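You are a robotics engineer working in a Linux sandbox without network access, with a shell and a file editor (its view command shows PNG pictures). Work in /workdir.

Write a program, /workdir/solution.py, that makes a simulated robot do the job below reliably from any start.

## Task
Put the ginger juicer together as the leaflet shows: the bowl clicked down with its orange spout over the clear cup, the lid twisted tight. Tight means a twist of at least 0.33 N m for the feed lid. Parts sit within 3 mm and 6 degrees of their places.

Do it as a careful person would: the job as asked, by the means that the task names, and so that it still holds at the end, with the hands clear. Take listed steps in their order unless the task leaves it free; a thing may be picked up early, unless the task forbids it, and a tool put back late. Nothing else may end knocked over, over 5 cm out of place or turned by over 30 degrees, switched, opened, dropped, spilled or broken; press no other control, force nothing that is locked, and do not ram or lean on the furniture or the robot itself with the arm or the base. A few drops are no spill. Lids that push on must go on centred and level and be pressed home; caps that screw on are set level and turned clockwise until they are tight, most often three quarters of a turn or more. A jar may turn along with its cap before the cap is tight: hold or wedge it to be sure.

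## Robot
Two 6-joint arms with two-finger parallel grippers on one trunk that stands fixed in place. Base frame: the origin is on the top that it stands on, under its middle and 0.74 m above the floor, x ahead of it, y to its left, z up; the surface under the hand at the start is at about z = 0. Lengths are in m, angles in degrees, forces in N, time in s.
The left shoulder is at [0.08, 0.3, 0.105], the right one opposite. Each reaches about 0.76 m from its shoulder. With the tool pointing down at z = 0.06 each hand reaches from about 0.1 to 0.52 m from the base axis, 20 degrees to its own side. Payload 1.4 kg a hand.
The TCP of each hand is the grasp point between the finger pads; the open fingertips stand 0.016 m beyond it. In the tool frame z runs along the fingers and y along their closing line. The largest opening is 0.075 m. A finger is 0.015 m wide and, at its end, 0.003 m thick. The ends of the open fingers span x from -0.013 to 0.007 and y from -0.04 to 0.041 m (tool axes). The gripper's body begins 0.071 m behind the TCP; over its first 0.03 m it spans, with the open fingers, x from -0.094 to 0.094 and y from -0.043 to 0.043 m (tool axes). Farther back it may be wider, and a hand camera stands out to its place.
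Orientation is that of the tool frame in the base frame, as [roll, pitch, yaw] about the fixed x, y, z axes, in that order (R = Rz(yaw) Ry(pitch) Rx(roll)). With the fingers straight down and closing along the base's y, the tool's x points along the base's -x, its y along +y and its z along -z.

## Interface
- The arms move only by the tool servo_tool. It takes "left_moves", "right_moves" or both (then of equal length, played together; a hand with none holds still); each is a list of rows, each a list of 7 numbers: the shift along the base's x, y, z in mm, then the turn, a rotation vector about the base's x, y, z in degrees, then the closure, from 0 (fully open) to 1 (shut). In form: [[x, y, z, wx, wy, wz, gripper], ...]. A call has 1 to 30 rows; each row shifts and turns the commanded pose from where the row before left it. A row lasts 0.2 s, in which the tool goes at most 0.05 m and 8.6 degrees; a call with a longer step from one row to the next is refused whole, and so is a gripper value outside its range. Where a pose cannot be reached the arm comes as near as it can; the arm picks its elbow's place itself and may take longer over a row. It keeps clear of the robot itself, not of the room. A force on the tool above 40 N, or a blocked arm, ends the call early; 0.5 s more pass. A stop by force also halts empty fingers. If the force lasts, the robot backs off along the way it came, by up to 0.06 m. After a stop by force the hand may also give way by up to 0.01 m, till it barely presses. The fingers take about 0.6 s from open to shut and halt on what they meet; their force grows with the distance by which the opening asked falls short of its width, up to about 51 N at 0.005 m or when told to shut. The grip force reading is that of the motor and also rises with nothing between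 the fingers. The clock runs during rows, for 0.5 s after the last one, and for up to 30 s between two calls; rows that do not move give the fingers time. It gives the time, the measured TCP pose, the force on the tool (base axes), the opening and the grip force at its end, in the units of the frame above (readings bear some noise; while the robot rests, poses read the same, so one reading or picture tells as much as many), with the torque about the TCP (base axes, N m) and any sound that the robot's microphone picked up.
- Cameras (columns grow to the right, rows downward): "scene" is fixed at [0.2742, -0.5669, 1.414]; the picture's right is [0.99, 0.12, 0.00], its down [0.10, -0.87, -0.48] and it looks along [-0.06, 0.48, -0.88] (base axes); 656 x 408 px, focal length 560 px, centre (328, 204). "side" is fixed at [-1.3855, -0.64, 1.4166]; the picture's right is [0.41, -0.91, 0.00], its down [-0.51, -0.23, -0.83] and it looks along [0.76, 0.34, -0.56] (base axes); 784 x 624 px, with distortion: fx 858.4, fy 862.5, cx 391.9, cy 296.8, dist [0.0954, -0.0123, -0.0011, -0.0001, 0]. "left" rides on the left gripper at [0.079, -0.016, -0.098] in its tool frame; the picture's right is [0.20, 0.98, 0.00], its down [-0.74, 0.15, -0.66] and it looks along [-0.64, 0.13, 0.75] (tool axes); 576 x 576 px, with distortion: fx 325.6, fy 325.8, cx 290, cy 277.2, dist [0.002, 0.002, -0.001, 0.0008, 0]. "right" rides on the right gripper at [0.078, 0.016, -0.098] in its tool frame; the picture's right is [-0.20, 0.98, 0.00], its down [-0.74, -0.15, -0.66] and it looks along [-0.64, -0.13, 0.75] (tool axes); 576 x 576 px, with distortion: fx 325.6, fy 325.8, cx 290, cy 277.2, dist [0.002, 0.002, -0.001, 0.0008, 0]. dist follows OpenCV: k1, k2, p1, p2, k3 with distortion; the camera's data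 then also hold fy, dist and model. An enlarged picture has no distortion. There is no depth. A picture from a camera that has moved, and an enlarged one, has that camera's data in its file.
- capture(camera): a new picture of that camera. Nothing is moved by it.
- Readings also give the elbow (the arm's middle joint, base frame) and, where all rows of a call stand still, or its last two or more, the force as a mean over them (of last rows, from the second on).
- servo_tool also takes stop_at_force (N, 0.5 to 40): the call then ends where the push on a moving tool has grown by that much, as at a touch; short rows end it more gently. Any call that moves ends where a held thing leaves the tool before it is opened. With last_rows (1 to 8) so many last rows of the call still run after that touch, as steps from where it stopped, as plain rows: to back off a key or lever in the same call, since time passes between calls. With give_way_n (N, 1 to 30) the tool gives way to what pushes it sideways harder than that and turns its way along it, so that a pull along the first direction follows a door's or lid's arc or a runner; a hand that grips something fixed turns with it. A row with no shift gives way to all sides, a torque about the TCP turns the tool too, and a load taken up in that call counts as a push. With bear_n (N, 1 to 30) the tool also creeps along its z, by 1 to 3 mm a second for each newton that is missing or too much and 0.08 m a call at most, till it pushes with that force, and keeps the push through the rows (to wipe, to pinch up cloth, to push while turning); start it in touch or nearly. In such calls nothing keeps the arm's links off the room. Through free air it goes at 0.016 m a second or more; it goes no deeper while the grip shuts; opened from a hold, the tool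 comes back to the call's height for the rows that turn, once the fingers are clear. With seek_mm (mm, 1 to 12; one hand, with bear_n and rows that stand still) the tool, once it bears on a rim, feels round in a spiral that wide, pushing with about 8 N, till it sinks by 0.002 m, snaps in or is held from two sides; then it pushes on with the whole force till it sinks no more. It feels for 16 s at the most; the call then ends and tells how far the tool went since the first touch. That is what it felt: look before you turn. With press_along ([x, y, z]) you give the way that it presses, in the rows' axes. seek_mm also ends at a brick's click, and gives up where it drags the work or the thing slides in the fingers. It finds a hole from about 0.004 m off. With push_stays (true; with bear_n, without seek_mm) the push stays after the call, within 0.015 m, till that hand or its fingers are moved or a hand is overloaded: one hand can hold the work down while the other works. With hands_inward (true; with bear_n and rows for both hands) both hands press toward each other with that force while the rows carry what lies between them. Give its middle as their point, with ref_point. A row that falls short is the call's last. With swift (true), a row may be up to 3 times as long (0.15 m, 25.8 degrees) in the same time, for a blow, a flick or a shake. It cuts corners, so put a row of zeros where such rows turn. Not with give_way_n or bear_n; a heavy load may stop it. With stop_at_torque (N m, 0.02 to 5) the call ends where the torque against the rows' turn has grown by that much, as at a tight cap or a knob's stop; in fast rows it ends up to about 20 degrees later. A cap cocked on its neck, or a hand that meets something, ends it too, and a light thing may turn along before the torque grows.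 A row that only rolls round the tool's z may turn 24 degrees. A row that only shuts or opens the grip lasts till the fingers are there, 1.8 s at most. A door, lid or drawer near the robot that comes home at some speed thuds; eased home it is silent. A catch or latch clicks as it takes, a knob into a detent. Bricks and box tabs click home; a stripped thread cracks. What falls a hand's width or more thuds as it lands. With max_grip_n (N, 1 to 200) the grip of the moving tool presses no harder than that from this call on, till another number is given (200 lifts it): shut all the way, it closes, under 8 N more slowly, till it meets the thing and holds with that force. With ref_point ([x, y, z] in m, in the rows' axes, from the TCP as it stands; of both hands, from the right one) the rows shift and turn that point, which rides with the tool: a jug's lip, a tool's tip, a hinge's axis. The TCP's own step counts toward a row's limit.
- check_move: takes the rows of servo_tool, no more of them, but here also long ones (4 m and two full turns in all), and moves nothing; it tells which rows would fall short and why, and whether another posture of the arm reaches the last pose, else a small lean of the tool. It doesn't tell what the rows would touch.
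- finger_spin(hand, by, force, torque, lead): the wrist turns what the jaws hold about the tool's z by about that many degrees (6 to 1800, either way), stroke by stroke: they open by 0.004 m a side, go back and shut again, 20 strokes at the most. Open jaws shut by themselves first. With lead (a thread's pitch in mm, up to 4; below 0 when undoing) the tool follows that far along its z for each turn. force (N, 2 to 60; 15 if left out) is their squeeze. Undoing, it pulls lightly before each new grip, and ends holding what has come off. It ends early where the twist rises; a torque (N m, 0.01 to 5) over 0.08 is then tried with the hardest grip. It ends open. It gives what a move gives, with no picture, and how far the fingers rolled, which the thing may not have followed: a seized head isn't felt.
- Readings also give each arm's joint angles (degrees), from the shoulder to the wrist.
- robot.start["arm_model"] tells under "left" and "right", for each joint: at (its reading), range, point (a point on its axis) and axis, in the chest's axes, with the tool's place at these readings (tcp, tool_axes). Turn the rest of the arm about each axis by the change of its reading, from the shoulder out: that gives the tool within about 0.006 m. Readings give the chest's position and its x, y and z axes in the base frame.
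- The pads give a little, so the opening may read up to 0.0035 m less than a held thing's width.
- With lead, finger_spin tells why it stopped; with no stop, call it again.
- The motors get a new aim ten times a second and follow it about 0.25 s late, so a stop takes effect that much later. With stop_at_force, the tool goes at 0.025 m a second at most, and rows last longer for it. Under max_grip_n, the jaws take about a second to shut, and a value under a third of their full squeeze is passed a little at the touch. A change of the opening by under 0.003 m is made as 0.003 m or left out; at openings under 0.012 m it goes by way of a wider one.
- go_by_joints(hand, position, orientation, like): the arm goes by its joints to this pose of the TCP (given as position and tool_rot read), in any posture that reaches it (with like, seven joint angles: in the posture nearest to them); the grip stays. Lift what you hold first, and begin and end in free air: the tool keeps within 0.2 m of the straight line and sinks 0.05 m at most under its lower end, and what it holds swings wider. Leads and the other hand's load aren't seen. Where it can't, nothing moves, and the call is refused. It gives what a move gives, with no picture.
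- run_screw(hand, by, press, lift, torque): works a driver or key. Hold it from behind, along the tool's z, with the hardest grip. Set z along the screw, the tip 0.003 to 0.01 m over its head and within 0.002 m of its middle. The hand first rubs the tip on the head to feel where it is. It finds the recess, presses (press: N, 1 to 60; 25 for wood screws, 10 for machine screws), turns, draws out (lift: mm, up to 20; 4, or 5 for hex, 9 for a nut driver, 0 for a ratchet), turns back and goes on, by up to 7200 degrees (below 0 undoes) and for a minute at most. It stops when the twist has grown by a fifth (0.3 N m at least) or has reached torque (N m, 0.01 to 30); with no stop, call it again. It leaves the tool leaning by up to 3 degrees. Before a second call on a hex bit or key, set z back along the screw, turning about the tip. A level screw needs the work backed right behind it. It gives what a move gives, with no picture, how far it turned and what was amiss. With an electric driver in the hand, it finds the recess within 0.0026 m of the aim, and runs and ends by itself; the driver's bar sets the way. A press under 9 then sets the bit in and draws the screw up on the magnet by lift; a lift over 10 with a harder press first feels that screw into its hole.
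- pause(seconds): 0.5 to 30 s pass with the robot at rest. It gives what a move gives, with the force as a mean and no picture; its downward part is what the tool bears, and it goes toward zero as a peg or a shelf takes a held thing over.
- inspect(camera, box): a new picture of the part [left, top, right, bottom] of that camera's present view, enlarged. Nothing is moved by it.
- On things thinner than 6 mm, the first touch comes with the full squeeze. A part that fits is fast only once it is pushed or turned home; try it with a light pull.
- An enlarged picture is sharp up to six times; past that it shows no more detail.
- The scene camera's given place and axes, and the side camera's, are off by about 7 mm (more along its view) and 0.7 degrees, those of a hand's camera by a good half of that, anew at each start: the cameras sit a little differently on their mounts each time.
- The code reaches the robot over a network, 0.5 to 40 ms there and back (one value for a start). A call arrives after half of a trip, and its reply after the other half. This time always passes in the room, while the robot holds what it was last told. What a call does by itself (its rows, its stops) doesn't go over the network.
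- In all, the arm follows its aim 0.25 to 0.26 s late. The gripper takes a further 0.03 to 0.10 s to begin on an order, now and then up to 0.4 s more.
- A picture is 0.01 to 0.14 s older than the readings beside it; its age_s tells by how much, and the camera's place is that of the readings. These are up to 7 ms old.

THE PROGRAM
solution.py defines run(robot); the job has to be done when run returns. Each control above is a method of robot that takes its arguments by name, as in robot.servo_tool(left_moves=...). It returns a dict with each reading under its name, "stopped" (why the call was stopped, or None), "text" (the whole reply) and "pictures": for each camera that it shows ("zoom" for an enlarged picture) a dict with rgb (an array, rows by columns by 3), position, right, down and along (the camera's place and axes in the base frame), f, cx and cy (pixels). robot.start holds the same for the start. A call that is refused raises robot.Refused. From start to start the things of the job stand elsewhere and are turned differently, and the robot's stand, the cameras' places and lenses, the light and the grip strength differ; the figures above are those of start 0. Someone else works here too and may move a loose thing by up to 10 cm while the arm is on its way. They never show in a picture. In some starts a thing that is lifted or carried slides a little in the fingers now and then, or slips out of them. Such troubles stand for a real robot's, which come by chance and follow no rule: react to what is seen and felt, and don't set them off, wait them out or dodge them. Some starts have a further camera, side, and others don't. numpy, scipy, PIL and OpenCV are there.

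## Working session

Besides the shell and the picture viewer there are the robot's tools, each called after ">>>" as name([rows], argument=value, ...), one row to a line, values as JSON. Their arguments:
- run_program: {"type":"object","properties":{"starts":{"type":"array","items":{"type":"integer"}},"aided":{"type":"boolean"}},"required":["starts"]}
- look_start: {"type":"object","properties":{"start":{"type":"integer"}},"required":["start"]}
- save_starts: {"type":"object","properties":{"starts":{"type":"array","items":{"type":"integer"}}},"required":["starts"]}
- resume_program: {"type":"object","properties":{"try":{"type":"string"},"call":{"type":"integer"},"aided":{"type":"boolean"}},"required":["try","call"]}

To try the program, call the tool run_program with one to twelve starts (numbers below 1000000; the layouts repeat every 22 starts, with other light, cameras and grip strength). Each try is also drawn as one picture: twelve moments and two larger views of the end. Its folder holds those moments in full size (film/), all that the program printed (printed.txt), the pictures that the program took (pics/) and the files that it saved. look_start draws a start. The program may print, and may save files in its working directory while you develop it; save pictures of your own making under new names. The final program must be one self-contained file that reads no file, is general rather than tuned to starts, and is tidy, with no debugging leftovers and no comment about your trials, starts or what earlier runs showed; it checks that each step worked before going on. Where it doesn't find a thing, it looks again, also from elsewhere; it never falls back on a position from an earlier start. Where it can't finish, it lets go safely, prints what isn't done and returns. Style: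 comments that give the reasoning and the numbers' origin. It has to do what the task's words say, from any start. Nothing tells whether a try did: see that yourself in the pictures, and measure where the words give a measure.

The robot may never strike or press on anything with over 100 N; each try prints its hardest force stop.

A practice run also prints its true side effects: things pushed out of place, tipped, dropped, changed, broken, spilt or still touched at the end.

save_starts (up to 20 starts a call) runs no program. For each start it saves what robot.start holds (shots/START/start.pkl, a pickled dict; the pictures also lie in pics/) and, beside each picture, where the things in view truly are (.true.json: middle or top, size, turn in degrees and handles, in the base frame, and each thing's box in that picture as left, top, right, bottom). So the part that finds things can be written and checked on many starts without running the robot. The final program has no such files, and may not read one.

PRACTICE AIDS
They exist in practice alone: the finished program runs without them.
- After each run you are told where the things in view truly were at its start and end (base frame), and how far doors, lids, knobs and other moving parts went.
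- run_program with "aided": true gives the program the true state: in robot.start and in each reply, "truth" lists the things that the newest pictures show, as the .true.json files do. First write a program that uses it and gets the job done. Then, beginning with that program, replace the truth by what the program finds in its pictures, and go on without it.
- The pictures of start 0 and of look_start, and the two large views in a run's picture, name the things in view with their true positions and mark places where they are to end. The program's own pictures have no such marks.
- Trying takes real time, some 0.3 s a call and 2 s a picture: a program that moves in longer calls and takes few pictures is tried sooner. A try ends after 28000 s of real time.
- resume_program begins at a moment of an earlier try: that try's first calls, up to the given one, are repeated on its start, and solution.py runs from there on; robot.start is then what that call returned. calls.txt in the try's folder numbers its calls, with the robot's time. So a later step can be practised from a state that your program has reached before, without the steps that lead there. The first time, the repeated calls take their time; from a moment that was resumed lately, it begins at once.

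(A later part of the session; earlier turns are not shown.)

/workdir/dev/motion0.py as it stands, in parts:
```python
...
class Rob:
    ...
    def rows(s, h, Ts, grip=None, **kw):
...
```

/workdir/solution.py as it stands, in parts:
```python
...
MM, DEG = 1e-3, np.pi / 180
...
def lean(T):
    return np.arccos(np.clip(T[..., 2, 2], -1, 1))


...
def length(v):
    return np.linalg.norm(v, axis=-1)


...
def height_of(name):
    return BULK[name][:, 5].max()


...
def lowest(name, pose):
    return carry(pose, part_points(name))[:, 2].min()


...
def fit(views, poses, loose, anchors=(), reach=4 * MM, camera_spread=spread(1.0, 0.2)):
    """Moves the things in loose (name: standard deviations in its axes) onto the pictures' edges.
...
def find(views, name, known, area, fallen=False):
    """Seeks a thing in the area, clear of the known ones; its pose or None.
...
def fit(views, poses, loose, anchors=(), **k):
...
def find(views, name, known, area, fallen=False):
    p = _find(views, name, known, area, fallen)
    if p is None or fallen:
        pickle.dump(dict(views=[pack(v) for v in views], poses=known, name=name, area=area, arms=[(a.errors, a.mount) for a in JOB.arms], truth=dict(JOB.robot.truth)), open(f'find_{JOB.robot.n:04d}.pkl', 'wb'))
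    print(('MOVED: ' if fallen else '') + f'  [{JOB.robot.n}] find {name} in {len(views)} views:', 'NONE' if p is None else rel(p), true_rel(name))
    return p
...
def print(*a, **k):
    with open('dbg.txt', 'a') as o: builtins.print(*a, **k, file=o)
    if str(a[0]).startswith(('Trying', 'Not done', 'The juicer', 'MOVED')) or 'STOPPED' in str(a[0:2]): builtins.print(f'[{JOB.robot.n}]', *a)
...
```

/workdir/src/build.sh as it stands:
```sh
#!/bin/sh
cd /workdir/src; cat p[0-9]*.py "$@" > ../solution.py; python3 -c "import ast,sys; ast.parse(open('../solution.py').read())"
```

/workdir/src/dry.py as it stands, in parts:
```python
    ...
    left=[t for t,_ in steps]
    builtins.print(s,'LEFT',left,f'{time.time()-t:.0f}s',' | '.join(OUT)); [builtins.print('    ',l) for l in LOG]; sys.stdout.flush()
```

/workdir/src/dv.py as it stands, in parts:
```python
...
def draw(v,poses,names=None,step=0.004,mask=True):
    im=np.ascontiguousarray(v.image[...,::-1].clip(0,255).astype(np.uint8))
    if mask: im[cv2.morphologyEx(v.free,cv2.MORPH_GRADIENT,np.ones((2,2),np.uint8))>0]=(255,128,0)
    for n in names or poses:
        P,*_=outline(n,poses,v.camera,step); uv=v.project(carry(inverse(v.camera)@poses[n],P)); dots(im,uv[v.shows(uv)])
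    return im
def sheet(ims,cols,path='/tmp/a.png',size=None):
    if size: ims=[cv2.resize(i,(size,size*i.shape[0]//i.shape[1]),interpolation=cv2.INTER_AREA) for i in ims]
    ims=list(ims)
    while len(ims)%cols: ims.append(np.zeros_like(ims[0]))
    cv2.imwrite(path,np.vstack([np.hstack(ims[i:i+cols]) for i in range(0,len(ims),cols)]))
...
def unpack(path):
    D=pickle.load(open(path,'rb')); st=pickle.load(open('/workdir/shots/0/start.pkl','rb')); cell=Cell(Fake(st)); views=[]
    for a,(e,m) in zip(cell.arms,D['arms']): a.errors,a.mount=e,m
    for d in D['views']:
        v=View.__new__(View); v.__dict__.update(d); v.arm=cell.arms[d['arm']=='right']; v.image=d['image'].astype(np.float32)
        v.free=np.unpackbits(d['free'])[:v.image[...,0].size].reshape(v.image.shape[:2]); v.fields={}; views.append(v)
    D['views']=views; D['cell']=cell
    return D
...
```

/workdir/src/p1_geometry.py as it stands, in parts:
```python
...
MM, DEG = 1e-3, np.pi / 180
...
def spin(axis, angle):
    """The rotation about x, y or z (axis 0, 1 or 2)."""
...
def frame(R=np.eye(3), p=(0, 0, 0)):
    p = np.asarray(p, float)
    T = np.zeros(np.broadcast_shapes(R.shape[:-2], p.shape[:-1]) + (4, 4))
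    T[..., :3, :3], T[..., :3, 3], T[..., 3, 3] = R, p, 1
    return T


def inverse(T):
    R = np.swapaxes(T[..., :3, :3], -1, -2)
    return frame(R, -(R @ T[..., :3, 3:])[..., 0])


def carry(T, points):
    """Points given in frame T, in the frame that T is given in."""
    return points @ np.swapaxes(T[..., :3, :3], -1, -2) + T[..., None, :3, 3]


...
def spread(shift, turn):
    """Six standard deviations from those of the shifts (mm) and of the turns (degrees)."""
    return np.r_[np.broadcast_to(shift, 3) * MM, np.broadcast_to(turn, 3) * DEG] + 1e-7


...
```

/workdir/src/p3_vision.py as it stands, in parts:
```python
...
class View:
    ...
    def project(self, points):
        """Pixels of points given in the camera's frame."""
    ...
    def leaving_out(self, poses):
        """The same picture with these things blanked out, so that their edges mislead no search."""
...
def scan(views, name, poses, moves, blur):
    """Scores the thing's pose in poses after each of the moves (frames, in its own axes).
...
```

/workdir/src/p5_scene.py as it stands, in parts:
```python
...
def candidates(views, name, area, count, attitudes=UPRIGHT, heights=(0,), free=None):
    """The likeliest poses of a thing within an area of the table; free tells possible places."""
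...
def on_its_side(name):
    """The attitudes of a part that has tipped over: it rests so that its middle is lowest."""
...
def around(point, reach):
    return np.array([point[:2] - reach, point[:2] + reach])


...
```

>>> run_program(starts=[82,85,88,89,90,91], aided=true)

```text
start 82: the program ran to its end; ended at 293 s after 111 calls; force stops 0; side effects: none; picture: runs/039_start82/film.png
truly, at the start (base frame, m): pulp cup middle [0.138, -0.165, 0.04], turned 105.0 degrees; juice cup middle [0.166, -0.01, 0.04], turned 165.0 degrees; wiper cage middle [0.203, 0.239, 0.035], turned 161.0 degrees; cone strainer middle [0.234, -0.375, 0.04], turned 7.0 degrees; juicer auger middle [0.46, -0.168, 0.041], turned -87.0 degrees; juicer pusher middle [0.154, 0.095, 0.042], turned -126.0 degrees; juicer bowl middle [0.375, 0.249, 0.033], turned -96.0 degrees; feed lid middle [0.426, -0.387, 0.05], turned 85.0 degrees; juicer base middle [0.33, -0.055, 0.076], turned -90.0 degrees; drip pan middle [0.281, -0.596, 0.015], turned -65.0 degrees; juicer leaflet middle [0.61, -0.021, 0.133], turned -89.0 degrees; cross bar middle [0.44, -0.62, 0.012], turned -87.0 degrees; walnut tray middle [0.22, 0.6, 0.014], turned -90.0 degrees
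truly, at the end (base frame, m): pulp cup middle [0.138, -0.165, 0.04], turned 105.0 degrees; juice cup middle [0.258, -0.206, 0.033], turned 115.0 degrees; wiper cage middle [0.203, 0.239, 0.035], turned 161.0 degrees; cone strainer middle [0.234, -0.375, 0.04], turned 7.0 degrees; juicer auger middle [0.46, -0.168, 0.041], turned -87.0 degrees; juicer pusher middle [0.154, 0.095, 0.042], turned -126.0 degrees; juicer bowl middle [0.375, 0.249, 0.033], turned -96.0 degrees; feed lid middle [0.426, -0.387, 0.05], turned 85.0 degrees; drip pan middle [0.281, -0.596, 0.015], turned -65.0 degrees; walnut tray middle [0.22, 0.6, 0.014], turned -90.0 degrees; cross bar middle [0.44, -0.62, 0.012], turned -87.0 degrees; honey press frame middle [0.33, -0.805, 0.08], turned -90.0 degrees; spindle rest middle [0.462, -0.835, 0.02], turned -90.0 degrees; honey press leaflet middle [0.619, -0.805, 0.133], turned -90.0 degrees
[94] MOVED: let juice cup slip at (27.4,-139.2,227.2) lean(-0.1,-0.0) yaw 97.7, width now 0.0
[95] Trying to set the juice cup in its place: the right arm was stopped: injected slip.
[108] MOVED:   [108] find juice cup in 3 views: (-155.2,-14.2,16.3) lean(57.1,-0.2) yaw 89.6 | true[108] (-72,-151,-12..78) tilt 98 yaw -155
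[111] Trying to set the juice cup in its place: no grip is free for the juice cup.
[111] Trying to set the juice cup in its place: no grip is free for the juice cup.
[111] Trying to set the juice cup in its place: no grip is free for the juice cup.
[111] Trying to set the juice cup in its place: no grip is free for the juice cup.
[111] Trying to set the juice cup in its place: no grip is free for the juice cup.
[111] Trying to set the juice cup in its place: no grip is free for the juice cup.
[111] Trying to set the juice cup in its place: no grip is free for the juice cup.
[111] Not done: set the juice cup in its place; set the pulp cup in its place; set the bowl in its place; click the bowl down; set the cage in its place; set the strainer in its place; set the auger in its place; set the lid in its place; twist the lid tight; set the pusher in its place.

start 85: the program ran to its end; ended at 716 s after 297 calls; force stops 0; side effects: none; picture: runs/039_start85/film.png
truly, at the start (base frame, m): pulp cup middle [0.18, -0.128, 0.04], turned 16.0 degrees; juice cup middle [0.061, -0.117, 0.04], turned -18.0 degrees; wiper cage middle [0.103, 0.129, 0.035], turned 141.0 degrees; cone strainer middle [0.255, -0.326, 0.04], turned 37.0 degrees; juicer auger middle [0.466, -0.216, 0.041], turned -80.0 degrees; juicer pusher middle [0.142, -0.011, 0.042], turned 155.0 degrees; juicer bowl middle [0.411, 0.171, 0.033], turned -90.0 degrees; feed lid middle [0.436, -0.401, 0.05], turned 4.0 degrees; juicer base middle [0.33, -0.055, 0.076], turned -90.0 degrees; juicer leaflet middle [0.619, -0.055, 0.133], turned -90.0 degrees; drip pan middle [0.281, -0.596, 0.015], turned -65.0 degrees; cross bar middle [0.44, -0.62, 0.012], turned -87.0 degrees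; walnut tray middle [0.22, 0.6, 0.014], turned -90.0 degrees
truly, at the end (base frame, m): pulp cup middle [0.331, 0.053, 0.052], turned 73.0 degrees; juice cup middle [0.331, -0.164, 0.052], turned 2.0 degrees; wiper cage middle [0.103, 0.129, 0.035], turned 141.0 degrees; cone strainer middle [0.255, -0.326, 0.04], turned 37.0 degrees; juicer auger middle [0.466, -0.216, 0.041], turned -80.0 degrees; juicer pusher middle [0.142, -0.011, 0.042], turned 155.0 degrees; juicer bowl middle [0.41, 0.108, 0.058], turned -105.0 degrees; feed lid middle [0.436, -0.401, 0.05], turned 4.0 degrees; drip pan middle [0.281, -0.596, 0.015], turned -65.0 degrees; walnut tray middle [0.22, 0.6, 0.014], turned -90.0 degrees; cross bar middle [0.44, -0.62, 0.012], turned -87.0 degrees; honey press frame middle [0.33, -0.805, 0.08], turned -90.0 degrees; spindle rest middle [0.462, -0.835, 0.02], turned -90.0 degrees; honey press leaflet middle [0.619, -0.805, 0.133], turned -90.0 degrees
[143] MOVED: let pulp cup slip at (0.8,105.7,127.6) lean(0.1,0.1) yaw 119.8, width now 0.0
[144] Trying to set the pulp cup in its place: the left arm was stopped: injected slip.
[157] MOVED:   [157] find pulp cup in 3 views: (-8.1,118.1,19.3) lean(2.7,-4.8) yaw -0.1 | true[157] (-2,109,11..98) tilt 6 yaw 136
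[175] MOVED:   [175] find lid in 4 views: (106.0,-344.9,0.1) lean(-0.0,0.0) yaw 89.5 | true[175] (106,-346,0..100) tilt 0 yaw 94
[192] MOVED:   [192] find lid in 4 views: (105.8,-345.2,0.1) lean(-0.0,0.0) yaw 89.5 | true[192] (106,-346,0..100) tilt 0 yaw 94
[267] MOVED: let bowl slip at (4.8,8.1,188.5) lean(-0.4,1.2) yaw -0.6, width now 0.0
[268] Trying to set the bowl in its place: the left arm was stopped: injected slip.
[281] MOVED:   [281] find bowl in 3 views: NONE | true[281] (80,163,-46..162) tilt 91 yaw -15
[295] MOVED:   [295] find bowl in 7 views: (47.4,172.2,59.1) lean(55.1,-15.8) yaw -15.6 | true[295] (80,163,-46..162) tilt 91 yaw -15
[297] Trying to set the bowl in its place: no grip is free for the bowl.
[297] Trying to set the bowl in its place: no grip is free for the bowl.
[297] Trying to set the bowl in its place: no grip is free for the bowl.
[297] Trying to set the bowl in its place: no grip is free for the bowl.
[297] Trying to set the bowl in its place: no grip is free for the bowl.
[297] Trying to set the bowl in its place: no grip is free for the bowl.
[297] Trying to set the bowl in its place: no grip is free for the bowl.
[297] Not done: set the bowl in its place; click the bowl down; set the cage in its place; set the strainer in its place; set the auger in its place; set the lid in its place; twist the lid tight; set the pusher in its place.

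start 88: the program ran to its end; ended at 3146 s after 865 calls; force stops 0; side effects: none; picture: runs/039_start88/film.png
truly, at the start (base frame, m): pulp cup middle [0.168, -0.106, 0.04], turned -41.0 degrees; juice cup middle [0.204, 0.24, 0.04], turned -98.0 degrees; wiper cage middle [0.204, 0.394, 0.035], turned 160.0 degrees; cone strainer middle [0.285, -0.097, 0.04], turned -77.0 degrees; juicer auger middle [0.467, 0.026, 0.041], turned -99.0 degrees; juicer pusher middle [0.103, 0.055, 0.042], turned 109.0 degrees; juicer bowl middle [0.432, 0.357, 0.033], turned -88.0 degrees; feed lid middle [0.489, -0.185, 0.05], turned 1.0 degrees; cross bar middle [0.44, -0.42, 0.012], turned -87.0 degrees; juicer base middle [0.33, 0.145, 0.076], turned -90.0 degrees; drip pan middle [0.281, -0.396, 0.015], turned -65.0 degrees; juicer leaflet middle [0.619, 0.145, 0.133], turned -90.0 degrees; honey press frame middle [0.33, -0.605, 0.08], turned -90.0 degrees; spindle rest middle [0.462, -0.635, 0.02], turned -90.0 degrees; honey press leaflet middle [0.619, -0.605, 0.133], turned -90.0 degrees
truly, at the end (base frame, m): pulp cup middle [0.329, 0.253, 0.052], turned -11.0 degrees; juice cup middle [0.329, 0.037, 0.052], turned -70.0 degrees; wiper cage middle [0.33, 0.144, 0.155], turned 83.0 degrees; cone strainer middle [0.179, -0.179, 0.04], turned 138.0 degrees; juicer auger middle [0.467, 0.026, 0.041], turned -99.0 degrees; juicer pusher middle [0.103, 0.055, 0.042], turned 109.0 degrees; juicer bowl middle [0.33, 0.146, 0.148], turned -90.0 degrees; feed lid middle [0.489, -0.185, 0.05], turned 1.0 degrees; honey press frame middle [0.33, -0.605, 0.08], turned -90.0 degrees; spindle rest middle [0.462, -0.635, 0.02], turned -90.0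 degrees; comb basket middle [0.3, -0.81, 0.04], turned -90.0 degrees; drip pan middle [0.281, -0.396, 0.015], turned -65.0 degrees; cross bar middle [0.44, -0.42, 0.012], turned -87.0 degrees; walnut tray middle [0.22, 0.8, 0.014], turned -90.0 degrees; pressing plate middle [0.43, -0.805, 0.024], turned -90.0 degrees; honey press leaflet middle [0.619, -0.605, 0.133], turned -90.0 degrees
find strainer in 76 views: NONE | true[631] (-151,-324,0..80) tilt 180 yaw -132
[646] MOVED:   [646] find strainer in 80 views: NONE | true[646] (-151,-324,0..80) tilt 180 yaw -132
[660] MOVED:   [660] find strainer in 84 views: NONE | true[660] (-151,-324,0..80) tilt 180 yaw -132
[675] MOVED:   [675] find strainer in 88 views: NONE | true[675] (-151,-324,0..80) tilt 180 yaw -132
[690] MOVED:   [690] find strainer in 92 views: NONE | true[690] (-151,-324,0..80) tilt 180 yaw -132
[690] Trying to set the strainer in its place: the strainer is not to be seen.
[692] MOVED:   [692] find strainer in 92 views: NONE | true[692] (-151,-324,0..80) tilt 180 yaw -132
[701] MOVED:   [701] find strainer in 95 views: NONE | true[701] (-151,-324,0..80) tilt 180 yaw -132
[715] MOVED:   [715] find strainer in 99 views: NONE | true[715] (-151,-324,0..80) tilt 180 yaw -132
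[730] MOVED:   [730] find strainer in 103 views: NONE | true[730] (-151,-324,0..80) tilt 180 yaw -132
[745] MOVED:   [745] find strainer in 107 views: NONE | true[745] (-151,-324,0..80) tilt 180 yaw -132
[760] MOVED:   [760] find strainer in 111 views: NONE | true[760] (-151,-324,0..80) tilt 180 yaw -132
[775] MOVED:   [775] find strainer in 115 views: NONE | true[775] (-151,-324,0..80) tilt 180 yaw -132
[775] Trying to set the strainer in its place: the strainer is not to be seen.
[777] MOVED:   [777] find strainer in 115 views: NONE | true[777] (-151,-324,0..80) tilt 180 yaw -132
[786] MOVED:   [786] find strainer in 118 views: NONE | true[786] (-151,-324,0..80) tilt 180 yaw -132
[800] MOVED:   [800] find strainer in 122 views: NONE | true[800] (-151,-324,0..80) tilt 180 yaw -132
[807] Trying to set the strainer in its place: no place for the left camera to look from.
[810] MOVED:   [810] find strainer in 123 views: NONE | true[810] (-151,-324,0..80) tilt 180 yaw -132
[819] MOVED:   [819] find strainer in 126 views: NONE | true[819] (-151,-324,0..80) tilt 180 yaw -132
[833] MOVED:   [833] find strainer in 130 views: NONE | true[833] (-151,-324,0..80) tilt 180 yaw -132
[848] MOVED:   [848] find strainer in 134 views: NONE | true[848] (-151,-324,0..80) tilt 180 yaw -132
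[862] MOVED:   [862] find strainer in 138 views: NONE | true[862] (-151,-324,0..80) tilt 180 yaw -132
[865] Trying to set the strainer in its place: no place for the left camera to look from.
[865] Not done: set the strainer in its place; set the auger in its place; set the lid in its place; twist the lid tight; set the pusher in its place.

start 89: the program ran to its end; ended at 3014 s after 701 calls; force stops 0; side effects: none; picture: runs/039_start89/film.png
truly, at the start (base frame, m): pulp cup middle [0.109, -0.119, 0.04], turned -80.0 degrees; juice cup middle [0.183, 0.138, 0.04], turned 43.0 degrees; wiper cage middle [0.248, 0.252, 0.035], turned -176.0 degrees; cone strainer middle [0.207, -0.286, 0.04], turned -125.0 degrees; juicer auger middle [0.461, -0.077, 0.041], turned -171.0 degrees; juicer pusher middle [0.123, -0.023, 0.042], turned -128.0 degrees; juicer bowl middle [0.482, 0.246, 0.033], turned 171.0 degrees; feed lid middle [0.525, -0.374, 0.05], turned 64.0 degrees; juicer base middle [0.33, -0.055, 0.076], turned -90.0 degrees; juicer leaflet middle [0.619, -0.055, 0.133], turned -90.0 degrees; drip pan middle [0.281, -0.596, 0.015], turned -65.0 degrees; cross bar middle [0.44, -0.62, 0.012], turned -87.0 degrees; walnut tray middle [0.22, 0.6, 0.014], turned -90.0 degrees
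truly, at the end (base frame, m): pulp cup middle [0.109, -0.119, 0.04], turned -80.0 degrees; juice cup middle [0.189, 0.064, 0.027], turned 5.0 degrees; wiper cage middle [0.248, 0.252, 0.035], turned -176.0 degrees; cone strainer middle [0.207, -0.286, 0.04], turned -125.0 degrees; juicer auger middle [0.461, -0.077, 0.041], turned -171.0 degrees; juicer pusher middle [0.123, -0.023, 0.042], turned -128.0 degrees; juicer bowl middle [0.482, 0.246, 0.033], turned 171.0 degrees; feed lid middle [0.525, -0.374, 0.05], turned 64.0 degrees; drip pan middle [0.281, -0.596, 0.015], turned -65.0 degrees; walnut tray middle [0.22, 0.6, 0.014], turned -90.0 degrees; cross bar middle [0.44, -0.62, 0.012], turned -87.0 degrees; honey press frame middle [0.33, -0.805, 0.08], turned -90.0 degrees; spindle rest middle [0.462, -0.835, 0.02], turned -90.0 degrees; honey press leaflet middle [0.619, -0.805, 0.133], turned -90.0 degrees
ONE | true[452] (-141,119,-13..68) tilt 88 yaw 95
[466] MOVED:   [466] find juice cup in 99 views: NONE | true[466] (-141,119,-13..68) tilt 88 yaw 95
[481] MOVED:   [481] find juice cup in 103 views: NONE | true[481] (-141,119,-13..68) tilt 88 yaw 95
[497] MOVED:   [497] find juice cup in 107 views: NONE | true[497] (-141,119,-13..68) tilt 88 yaw 95
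[512] MOVED:   [512] find juice cup in 111 views: NONE | true[512] (-141,119,-13..68) tilt 88 yaw 95
[527] MOVED:   [527] find juice cup in 115 views: NONE | true[527] (-141,119,-13..68) tilt 88 yaw 95
[527] Trying to set the juice cup in its place: the juice cup is not to be seen.
[529] MOVED:   [529] find juice cup in 115 views: NONE | true[529] (-141,119,-13..68) tilt 88 yaw 95
[538] MOVED:   [538] find juice cup in 118 views: NONE | true[538] (-141,119,-13..68) tilt 88 yaw 95
[553] MOVED:   [553] find juice cup in 122 views: NONE | true[553] (-141,119,-13..68) tilt 88 yaw 95
[568] MOVED:   [568] find juice cup in 126 views: NONE | true[568] (-141,119,-13..68) tilt 88 yaw 95
[584] MOVED:   [584] find juice cup in 130 views: NONE | true[584] (-141,119,-13..68) tilt 88 yaw 95
[599] MOVED:   [599] find juice cup in 134 views: NONE | true[599] (-141,119,-13..68) tilt 88 yaw 95
[614] MOVED:   [614] find juice cup in 138 views: NONE | true[614] (-141,119,-13..68) tilt 88 yaw 95
[614] Trying to set the juice cup in its place: the juice cup is not to be seen.
[616] MOVED:   [616] find juice cup in 138 views: NONE | true[616] (-141,119,-13..68) tilt 88 yaw 95
[625] MOVED:   [625] find juice cup in 141 views: NONE | true[625] (-141,119,-13..68) tilt 88 yaw 95
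[639] MOVED:   [639] find juice cup in 145 views: NONE | true[639] (-141,119,-13..68) tilt 88 yaw 95
[654] MOVED:   [654] find juice cup in 149 views: NONE | true[654] (-141,119,-13..68) tilt 88 yaw 95
[669] MOVED:   [669] find juice cup in 153 views: NONE | true[669] (-141,119,-13..68) tilt 88 yaw 95
[684] MOVED:   [684] find juice cup in 157 views: NONE | true[684] (-141,119,-13..68) tilt 88 yaw 95
[699] MOVED:   [699] find juice cup in 161 views: NONE | true[699] (-141,119,-13..68) tilt 88 yaw 95
[699] Trying to set the juice cup in its place: the juice cup is not to be seen.
[701] Not done: set the juice cup in its place; set the pulp cup in its place; set the bowl in its place; click the bowl down; set the cage in its place; set the strainer in its place; set the auger in its place; set the lid in its place; twist the lid tight; set the pusher in its place.

start 90: the program ran to its end; ended at 489 s after 208 calls; force stops 0; side effects: none; picture: runs/039_start90/film.png
truly, at the start (base frame, m): pulp cup middle [0.467, 0.186, 0.04], turned -79.0 degrees; juice cup middle [0.109, 0.019, 0.04], turned -98.0 degrees; wiper cage middle [0.189, 0.4, 0.035], turned -12.0 degrees; cone strainer middle [0.287, -0.089, 0.04], turned -36.0 degrees; juicer auger middle [0.47, 0.069, 0.041], turned -97.0 degrees; juicer pusher middle [0.159, 0.172, 0.042], turned 131.0 degrees; juicer bowl middle [0.431, 0.363, 0.033], turned -89.0 degrees; feed lid middle [0.516, -0.192, 0.05], turned 31.0 degrees; juicer base middle [0.33, 0.145, 0.076], turned -90.0 degrees; cross bar middle [0.44, -0.42, 0.012], turned -87.0 degrees; drip pan middle [0.281, -0.396, 0.015], turned -65.0 degrees; juicer leaflet middle [0.619, 0.145, 0.133], turned -90.0 degrees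; honey press frame middle [0.33, -0.605, 0.08], turned -90.0 degrees; spindle rest middle [0.462, -0.635, 0.02], turned -90.0 degrees; honey press leaflet middle [0.619, -0.605, 0.133], turned -90.0 degrees
truly, at the end (base frame, m): pulp cup middle [0.435, 0.232, 0.03], turned 9.0 degrees; juice cup middle [0.33, 0.037, 0.052], turned -148.0 degrees; wiper cage middle [0.189, 0.4, 0.035], turned -12.0 degrees; cone strainer middle [0.287, -0.089, 0.04], turned -36.0 degrees; juicer auger middle [0.47, 0.069, 0.041], turned -97.0 degrees; juicer pusher middle [0.159, 0.172, 0.042], turned 131.0 degrees; juicer bowl middle [0.431, 0.363, 0.033], turned -89.0 degrees; feed lid middle [0.516, -0.192, 0.05], turned 31.0 degrees; honey press frame middle [0.33, -0.605, 0.08], turned -90.0 degrees; spindle rest middle [0.462, -0.635, 0.02], turned -90.0 degrees; comb basket middle [0.3, -0.81, 0.04], turned -90.0 degrees; walnut tray middle [0.22, 0.8, 0.014], turned -90.0 degrees; drip pan middle [0.281, -0.396, 0.015], turned -65.0 degrees; cross bar middle [0.44, -0.42, 0.012], turned -87.0 degrees; pressing plate middle [0.43, -0.805, 0.024], turned -90.0 degrees; honey press leaflet middle [0.619, -0.605, 0.133], turned -90.0 degrees
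[115] MOVED: let juice cup slip at (1.6,-106.1,16.0) lean(-0.4,-0.2) yaw 30.1, width now 0.0551
[116] Trying to set the juice cup in its place: the right arm was stopped: injected slip.
[192] MOVED: let pulp cup slip at (138.3,41.2,91.9) lean(-0.2,-0.0) yaw 89.8, width now 0.0
[193] Trying to set the pulp cup in its place: the left arm was stopped: injected slip.
[206] MOVED:   [206] find pulp cup in 3 views: (70.7,105.7,33.1) lean(48.7,-28.8) yaw -120.5 | true[206] (105,87,-5..66) tilt 83 yaw 99
[208] Trying to set the pulp cup in its place: no grip is free for the pulp cup.
[208] Trying to set the pulp cup in its place: no grip is free for the pulp cup.
[208] Trying to set the pulp cup in its place: no grip is free for the pulp cup.
[208] Trying to set the pulp cup in its place: no grip is free for the pulp cup.
[208] Trying to set the pulp cup in its place: no grip is free for the pulp cup.
[208] Trying to set the pulp cup in its place: no grip is free for the pulp cup.
[208] Trying to set the pulp cup in its place: no grip is free for the pulp cup.
[208] Not done: set the pulp cup in its place; set the bowl in its place; click the bowl down; set the cage in its place; set the strainer in its place; set the auger in its place; set the lid in its place; twist the lid tight; set the pusher in its place.

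start 91: the program ran to its end; ended at 659 s after 245 calls; force stops 0; side effects: none; picture: runs/039_start91/film.png
truly, at the start (base frame, m): pulp cup middle [0.102, -0.172, 0.04], turned -23.0 degrees; juice cup middle [0.161, 0.034, 0.04], turned -139.0 degrees; wiper cage middle [0.253, 0.343, 0.035], turned 155.0 degrees; cone strainer middle [0.27, -0.205, 0.04], turned -90.0 degrees; juicer auger middle [0.464, -0.098, 0.041], turned -85.0 degrees; juicer pusher middle [0.155, 0.16, 0.042], turned -96.0 degrees; juicer bowl middle [0.418, 0.3, 0.033], turned -82.0 degrees; feed lid middle [0.419, -0.234, 0.05], turned -67.0 degrees; drip pan middle [0.281, -0.496, 0.015], turned -65.0 degrees; cross bar middle [0.44, -0.52, 0.012], turned -87.0 degrees; juicer base middle [0.33, 0.045, 0.076], turned -90.0 degrees; juicer leaflet middle [0.619, 0.045, 0.133], turned -90.0 degrees; honey press frame middle [0.33, -0.705, 0.08], turned -90.0 degrees
truly, at the end (base frame, m): pulp cup middle [0.326, -0.086, 0.132], turned 4.0 degrees; juice cup middle [0.329, -0.063, 0.052], turned -149.0 degrees; wiper cage middle [0.253, 0.343, 0.035], turned 155.0 degrees; cone strainer middle [0.27, -0.205, 0.04], turned -90.0 degrees; juicer auger middle [0.464, -0.098, 0.041], turned -85.0 degrees; juicer pusher middle [0.155, 0.16, 0.042], turned -96.0 degrees; juicer bowl middle [0.418, 0.3, 0.033], turned -82.0 degrees; feed lid middle [0.419, -0.234, 0.05], turned -67.0 degrees; honey press frame middle [0.33, -0.705, 0.08], turned -90.0 degrees; drip pan middle [0.281, -0.496, 0.015], turned -65.0 degrees; walnut tray middle [0.22, 0.7, 0.014], turned -90.0 degrees; cross bar middle [0.44, -0.52, 0.012], turned -87.0 degrees; spindle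 rest middle [0.462, -0.735, 0.02], turned -90.0 degrees; honey press leaflet middle [0.619, -0.705, 0.133], turned -90.0 degrees; comb basket middle [0.3, -0.91, 0.04], turned -90.0 degrees; pressing plate middle [0.43, -0.905, 0.024], turned -90.0 degrees
[135] MOVED pulp cup between 134 and 135: [0.102, -0.172, 0.04] -> [0.152, -0.191, 0.04] tilt 0 mounted False
[137] Trying to set the pulp cup in its place: the pulp cup is no longer where it was.
[162] MOVED:   [162] find pulp cup in 4 views: (-179.2,-236.9,-0.1) lean(0.0,0.0) yaw 89.5 | true[162] (-178,-236,0..80) tilt 0 yaw 67
[183] MOVED: let pulp cup slip at (39.5,-80.4,168.4) lean(-0.2,-0.2) yaw 126.1, width now 0.0
[184] Trying to set the pulp cup in its place: the left arm was stopped: injected slip.
[197] MOVED:   [197] find pulp cup in 3 views: NONE | true[197] (-4,-131,92..172) tilt 0 yaw 94
[211] MOVED:   [211] find pulp cup in 7 views: NONE | true[211] (-4,-131,92..172) tilt 0 yaw 94
[227] MOVED:   [227] find pulp cup in 11 views: NONE | true[227] (-4,-131,92..172) tilt 0 yaw 94
[243] MOVED:   [243] find pulp cup in 15 views: (-55.2,42.0,18.9) lean(20.8,53.4) yaw -44.5 | true[243] (-4,-131,92..172) tilt 0 yaw 94
[245] Trying to set the pulp cup in its place: no grip is free for the pulp cup.
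[245] Trying to set the pulp cup in its place: no grip is free for the pulp cup.
[245] Trying to set the pulp cup in its place: no grip is free for the pulp cup.
[245] Trying to set the pulp cup in its place: no grip is free for the pulp cup.
[245] Trying to set the pulp cup in its place: no grip is free for the pulp cup.
[245] Not done: set the pulp cup in its place; set the bowl in its place; click the bowl down; set the cage in its place; set the strainer in its place; set the auger in its place; set the lid in its place; twist the lid tight; set the pusher in its place.
```

```bash
cd /workdir/runs; grep -h "slip at\|find .*MOVED\|^MOVED:" 039_start88/dbg.txt | head -12 | cut -c1-170; grep -h "^MOVED:" 039_start89/dbg.txt | head -3 | cut -c1-170; for d in 039_*; do ls $d/find_*.pkl | sed -n '6,$p' | xargs -r rm; done; ls 039_*/find_*.pkl; cd ../src; cat > t22.py <<'E'
from dv import *
def true_pose(D,name):
    """true pose from tilt & yaw is ambiguous: give the middle"""
    t=D['truth'][name][1]; b=D['truth']['base'][1]
    return carry(D['poses']['base']@inverse(frame(spin(2,b['yaw']*DEG),[*b['centre'][:2],0])),np.array([t['centre']]))[0]
if __name__=='__main__':
    ims=[]
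    for f in sys.argv[1:]:
        D=unpack(f); m=true_pose(D,D['name'])
        for v in D['views'][:6]:
            uv=v.project(carry(inverse(v.camera),m[None]))[0]
            im=cv2.copyMakeBorder(v.image[...,::-1].clip(0,255).astype(np.uint8),400,400,400,400,cv2.BORDER_CONSTANT)
            u,w=np.clip(uv,0,576).astype(int)+400; ims.append(cv2.resize(im[w-90:w+90,u-90:u+90],(250,250)))
        while len(ims)%6: ims.append(ims[0]*0)
    sheet(ims,6)
E
python3 t22.py ../runs/039_start82/find_0108.pkl $(ls ../runs/039_start89/find_*.pkl | sed -n 2p) ../runs/039_start90/find_0206.pkl ../runs/039_start85/find_0295.pkl
```

```text
MOVED: let cage slip at (-83.3,241.5,164.5) lean(1.4,0.4) yaw 86.4, width now 0.0
MOVED:   [264] find cage in 3 views: (-133.2,201.1,0.1) lean(-0.0,-0.0) yaw 90.6 | true[264] (-133,202,0..70) tilt 0 yaw -115
MOVED: let strainer slip at (1.7,-7.1,225.3) lean(-0.4,0.4) yaw 70.1, width now 0.0
MOVED:   [356] find strainer in 3 views: NONE | true[356] (-151,-324,0..80) tilt 180 yaw -132
MOVED:   [370] find strainer in 7 views: NONE | true[370] (-151,-324,0..80) tilt 180 yaw -132
MOVED:   [387] find strainer in 11 views: NONE | true[387] (-151,-324,0..80) tilt 180 yaw -132
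MOVED:   [403] find strainer in 15 views: NONE | true[403] (-151,-324,0..80) tilt 180 yaw -132
MOVED:   [419] find strainer in 19 views: NONE | true[419] (-151,-324,0..80) tilt 180 yaw -132
MOVED:   [433] find strainer in 23 views: NONE | true[433] (-151,-324,0..80) tilt 180 yaw -132
MOVED:   [435] find strainer in 23 views: NONE | true[435] (-151,-324,0..80) tilt 180 yaw -132
MOVED:   [444] find strainer in 26 views: NONE | true[444] (-151,-324,0..80) tilt 180 yaw -132
MOVED:   [458] find strainer in 30 views: NONE | true[458] (-151,-324,0..80) tilt 180 yaw -132
MOVED: let juice cup slip at (-143.6,196.5,88.6) lean(-0.7,-0.7) yaw 89.3, width now 0.0
MOVED:   [106] find juice cup in 3 views: NONE | true[106] (-141,119,-13..68) tilt 88 yaw 95
MOVED:   [120] find juice cup in 7 views: NONE | true[120] (-141,119,-13..68) tilt 88 yaw 95
039_start82/find_0108.pkl
039_start85/find_0157.pkl
039_start85/find_0175.pkl
039_start85/find_0192.pkl
039_start85/find_0281.pkl
039_start85/find_0295.pkl
039_start88/find_0264.pkl
039_start88/find_0356.pkl
039_start88/find_0370.pkl
039_start88/find_0387.pkl
039_start88/find_0403.pkl
039_start89/find_0106.pkl
039_start89/find_0120.pkl
039_start89/find_0134.pkl
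039_start89/find_0149.pkl
039_start89/find_0164.pkl
039_start90/find_0206.pkl
039_start91/find_0162.pkl
039_start91/find_0197.pkl
039_start91/find_0211.pkl
039_start91/find_0227.pkl
039_start91/find_0243.pkl
```

View /tmp/a.png

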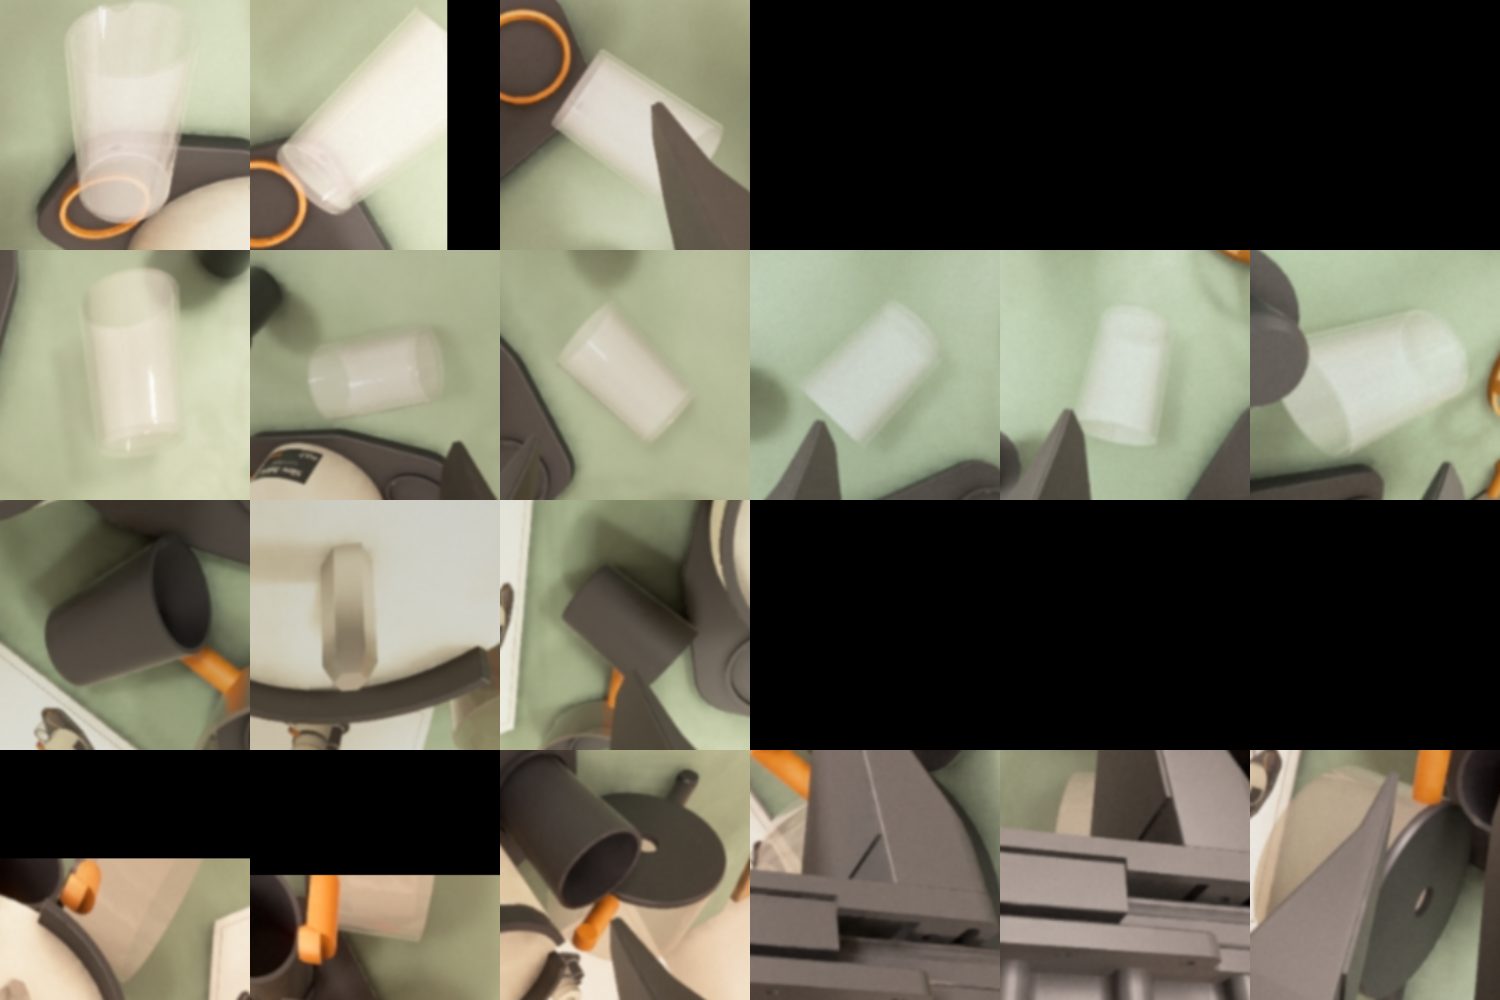

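```bash
cd /workdir/src; ./build.sh; cat > t23.py <<'E'
from t22 import *
import solution as S
for f in sys.argv[1:]:
    D=unpack(f); name=D['name']; m=true_pose(D,name); mid=np.array([[0,0,height_of(name)/2]]); rows=[]
    def myfit(views,poses,loose,*a,**k):
        r=fit(views,poses,loose,*a,**k); n=list(loose)[0]
        rows.append((r.support[n],r.seen[n],length(carry(poses[n],mid)[0]-m)/MM,length(carry(r.poses[n],mid)[0]-m)/MM,lean(poses[n])/DEG,lean(r.poses[n])/DEG,lowest(name,r.poses[n])/MM)); return r
    S.fit=myfit; t=time.time(); p=S.find(D['views'],name,D['poses'],D['area'],True)
    print(f[8:],name,len(D['views']),'views',f'{time.time()-t:.0f}s','true tilt',D['truth'][name][1]['tilt'],'->',None if p is None else f'{length(carry(p,mid)[0]-m)/MM:.0f}mm lean {lean(p)/DEG:.0f}')
    for r in sorted(rows,reverse=True)[:4]+[r for r in sorted(rows,reverse=True)[4:] if r[3]<20]: print('    sup %.2f seen %.1f guess off %.0f fit off %.0f lean %.0f -> %.0f low %.0f'%r)
E
python3 t23.py ../runs/039_start82/find_0108.pkl ../runs/039_start89/find_01{06,20}.pkl ../runs/039_start90/find_0206.pkl & python3 t23.py ../runs/039_start91/find_0{162,243}.pkl ../runs/039_start85/find_0{157,175,281}.pkl > /tmp/o; wait; cat /tmp/o
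```

```text
039_start82/find_0108.pkl juice cup 3 views 9s true tilt 98 -> 144mm lean 85
    sup 0.32 seen 2.2 guess off 142 fit off 144 lean 88 -> 85 low -12
    sup 0.27 seen 2.8 guess off 78 fit off 77 lean 14 -> 16 low 24
    sup 0.22 seen 2.9 guess off 87 fit off 85 lean 14 -> 12 low 31
    sup 0.22 seen 2.9 guess off 79 fit off 76 lean 20 -> 19 low 12
    sup 0.16 seen 2.3 guess off 16 fit off 16 lean 0 -> 0 low -0
039_start89/find_0106.pkl juice cup 3 views 8s true tilt 88 -> None
    sup 0.54 seen 0.9 guess off 254 fit off 256 lean 10 -> 7 low 17
    sup 0.53 seen 0.9 guess off 248 fit off 249 lean 0 -> 2 low 27
    sup 0.52 seen 0.9 guess off 264 fit off 263 lean 10 -> 8 low 11
    sup 0.49 seen 0.9 guess off 250 fit off 246 lean 0 -> 5 low 30
039_start89/find_0120.pkl juice cup 7 views 18s true tilt 88 -> None
    sup 0.30 seen 1.9 guess off 264 fit off 260 lean 10 -> 10 low 14
    sup 0.29 seen 1.8 guess off 261 fit off 260 lean 10 -> 11 low 16
    sup 0.27 seen 1.7 guess off 256 fit off 252 lean 10 -> 8 low 32
    sup 0.24 seen 2.0 guess off 255 fit off 255 lean 0 -> 5 low 21
039_start90/find_0206.pkl pulp cup 3 views 5s true tilt 83 -> 3mm lean 99
    sup 0.45 seen 1.9 guess off 4 fit off 3 lean 88 -> 99 low -7
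    sup 0.44 seen 1.9 guess off 4 fit off 3 lean 88 -> 85 low -4
    sup 0.31 seen 1.6 guess off 117 fit off 116 lean 22 -> 18 low -4
    sup 0.23 seen 1.5 guess off 97 fit off 102 lean 88 -> 98 low -10
039_start91/find_0162.pkl pulp cup 4 views 8s true tilt 0 -> 2mm lean 0
    sup 0.63 seen 3.0 guess off 1 fit off 2 lean 0 -> 0 low -0
    sup 0.33 seen 2.2 guess off 103 fit off 101 lean 88 -> 89 low 2
    sup 0.32 seen 0.8 guess off 410 fit off 410 lean 22 -> 24 low 19
    sup 0.31 seen 0.8 guess off 399 fit off 401 lean 22 -> 24 low 23
    sup 0.21 seen 3.0 guess off 16 fit off 13 lean 88 -> 92 low 1
    sup 0.17 seen 3.0 guess off 16 fit off 11 lean 88 -> 87 low 3
039_start91/find_0243.pkl pulp cup 15 views 100s true tilt 0 -> 242mm lean 91
    sup 0.33 seen 5.0 guess off 228 fit off 242 lean 88 -> 91 low -10
    sup 0.28 seen 4.7 guess off 232 fit off 240 lean 88 -> 88 low -7
    sup 0.24 seen 6.0 guess off 124 fit off 127 lean 88 -> 89 low -7
    sup 0.22 seen 6.7 guess off 120 fit off 114 lean 88 -> 95 low 3
039_start85/find_0157.pkl pulp cup 3 views 6s true tilt 6 -> 8mm lean 5
    sup 0.34 seen 3.0 guess off 4 fit off 8 lean 0 -> 5 low 17
    sup 0.33 seen 3.0 guess off 14 fit off 10 lean 0 -> 5 low 18
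    sup 0.33 seen 3.0 guess off 10 fit off 7 lean 14 -> 7 low 15
    sup 0.32 seen 3.0 guess off 27 fit off 10 lean 0 -> 5 low 19
039_start85/find_0175.pkl lid 4 views 11s true tilt 0 -> 1mm lean 0
    sup 0.75 seen 4.0 guess off 3 fit off 1 lean 0 -> 0 low 0
    sup 0.29 seen 4.0 guess off 22 fit off 10 lean 0 -> 0 low 0
    sup 0.15 seen 0.4 guess off 400 fit off 406 lean 22 -> 29 low 164
    sup 0.14 seen 3.9 guess off 14 fit off 8 lean 95 -> 101 low -13
    sup 0.12 seen 3.9 guess off 14 fit off 18 lean 95 -> 91 low 2
    sup 0.12 seen 4.0 guess off 14 fit off 6 lean 95 -> 97 low -5
    sup 0.05 seen 3.9 guess off 21 fit off 17 lean 0 -> 0 low 0
039_start85/find_0281.pkl bowl 3 views 14s true tilt 91 -> None
    sup 0.21 seen 1.7 guess off 11 fit off 12 lean 90 -> 88 low -53
    sup 0.20 seen 2.7 guess off 216 fit off 219 lean 10 -> 9 low 117
    sup 0.15 seen 2.7 guess off 212 fit off 215 lean 10 -> 12 low 105
    sup 0.15 seen 2.7 guess off 216 fit off 220 lean 14 -> 12 low 123
```

```bash
cd /workdir/src; cat > t24.py <<'E'
from t22 import *
D=unpack(sys.argv[1]); name=D['name']; m=true_pose(D,name); mid=np.array([[0,0,height_of(name)/2]]); views=D['views']; known=D['poses']
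blanked=[v.leaving_out(known) for v in views]
print(m,D['area'])
for c in candidates(blanked,name,around(m,.05),3,on_its_side(name))+candidates(blanked,name,D['area'],8,on_its_side(name)):
    r=fit(blanked,{**known,name:c},{name:spread(10,(8,8,0))},camera_spread=spread(1.5,.3))
    print('off %.0f score %.3f sup %.2f seen %.1f off %.0f lean %.0f'%(length(carry(c,mid)[0]-m)/MM,scan(blanked,name,{name:c},np.eye(4)[None],3*MM)[0],r.support[name],r.seen[name],length(carry(r.poses[name],mid)[0]-m)/MM,lean(r.poses[name])/DEG))
c=candidates(blanked,name,around(m,.05),1,on_its_side(name))[0]
sheet([draw(v,{**known,name:c},[name]) for v in blanked[:6]],3,size=500)
E
python3 t24.py ../runs/039_start89/find_0120.pkl
```

```text
[0.189 0.064 0.027] [[0.045 0.002]
 [0.325 0.282]]
off 3 score 0.206 sup 0.43 seen 5.9 off 2 lean 88
off 3 score 0.185 sup 0.29 seen 5.9 off 2 lean 92
off 31 score 0.141 sup 0.13 seen 5.3 off 30 lean 85
off 182 score 0.507 sup 0.47 seen 1.0 off 182 lean 89
off 182 score 0.487 sup 0.37 seen 0.8 off 181 lean 91
off 182 score 0.423 sup 0.41 seen 0.6 off 182 lean 85
off 183 score 0.419 sup 0.34 seen 0.8 off 184 lean 87
off 177 score 0.401 sup 0.25 seen 1.1 off 180 lean 89
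off 130 score 0.391 sup 0.39 seen 2.5 off 128 lean 92
off 123 score 0.383 sup 0.56 seen 2.1 off 119 lean 100
off 120 score 0.370 sup 0.37 seen 1.9 off 119 lean 79
```

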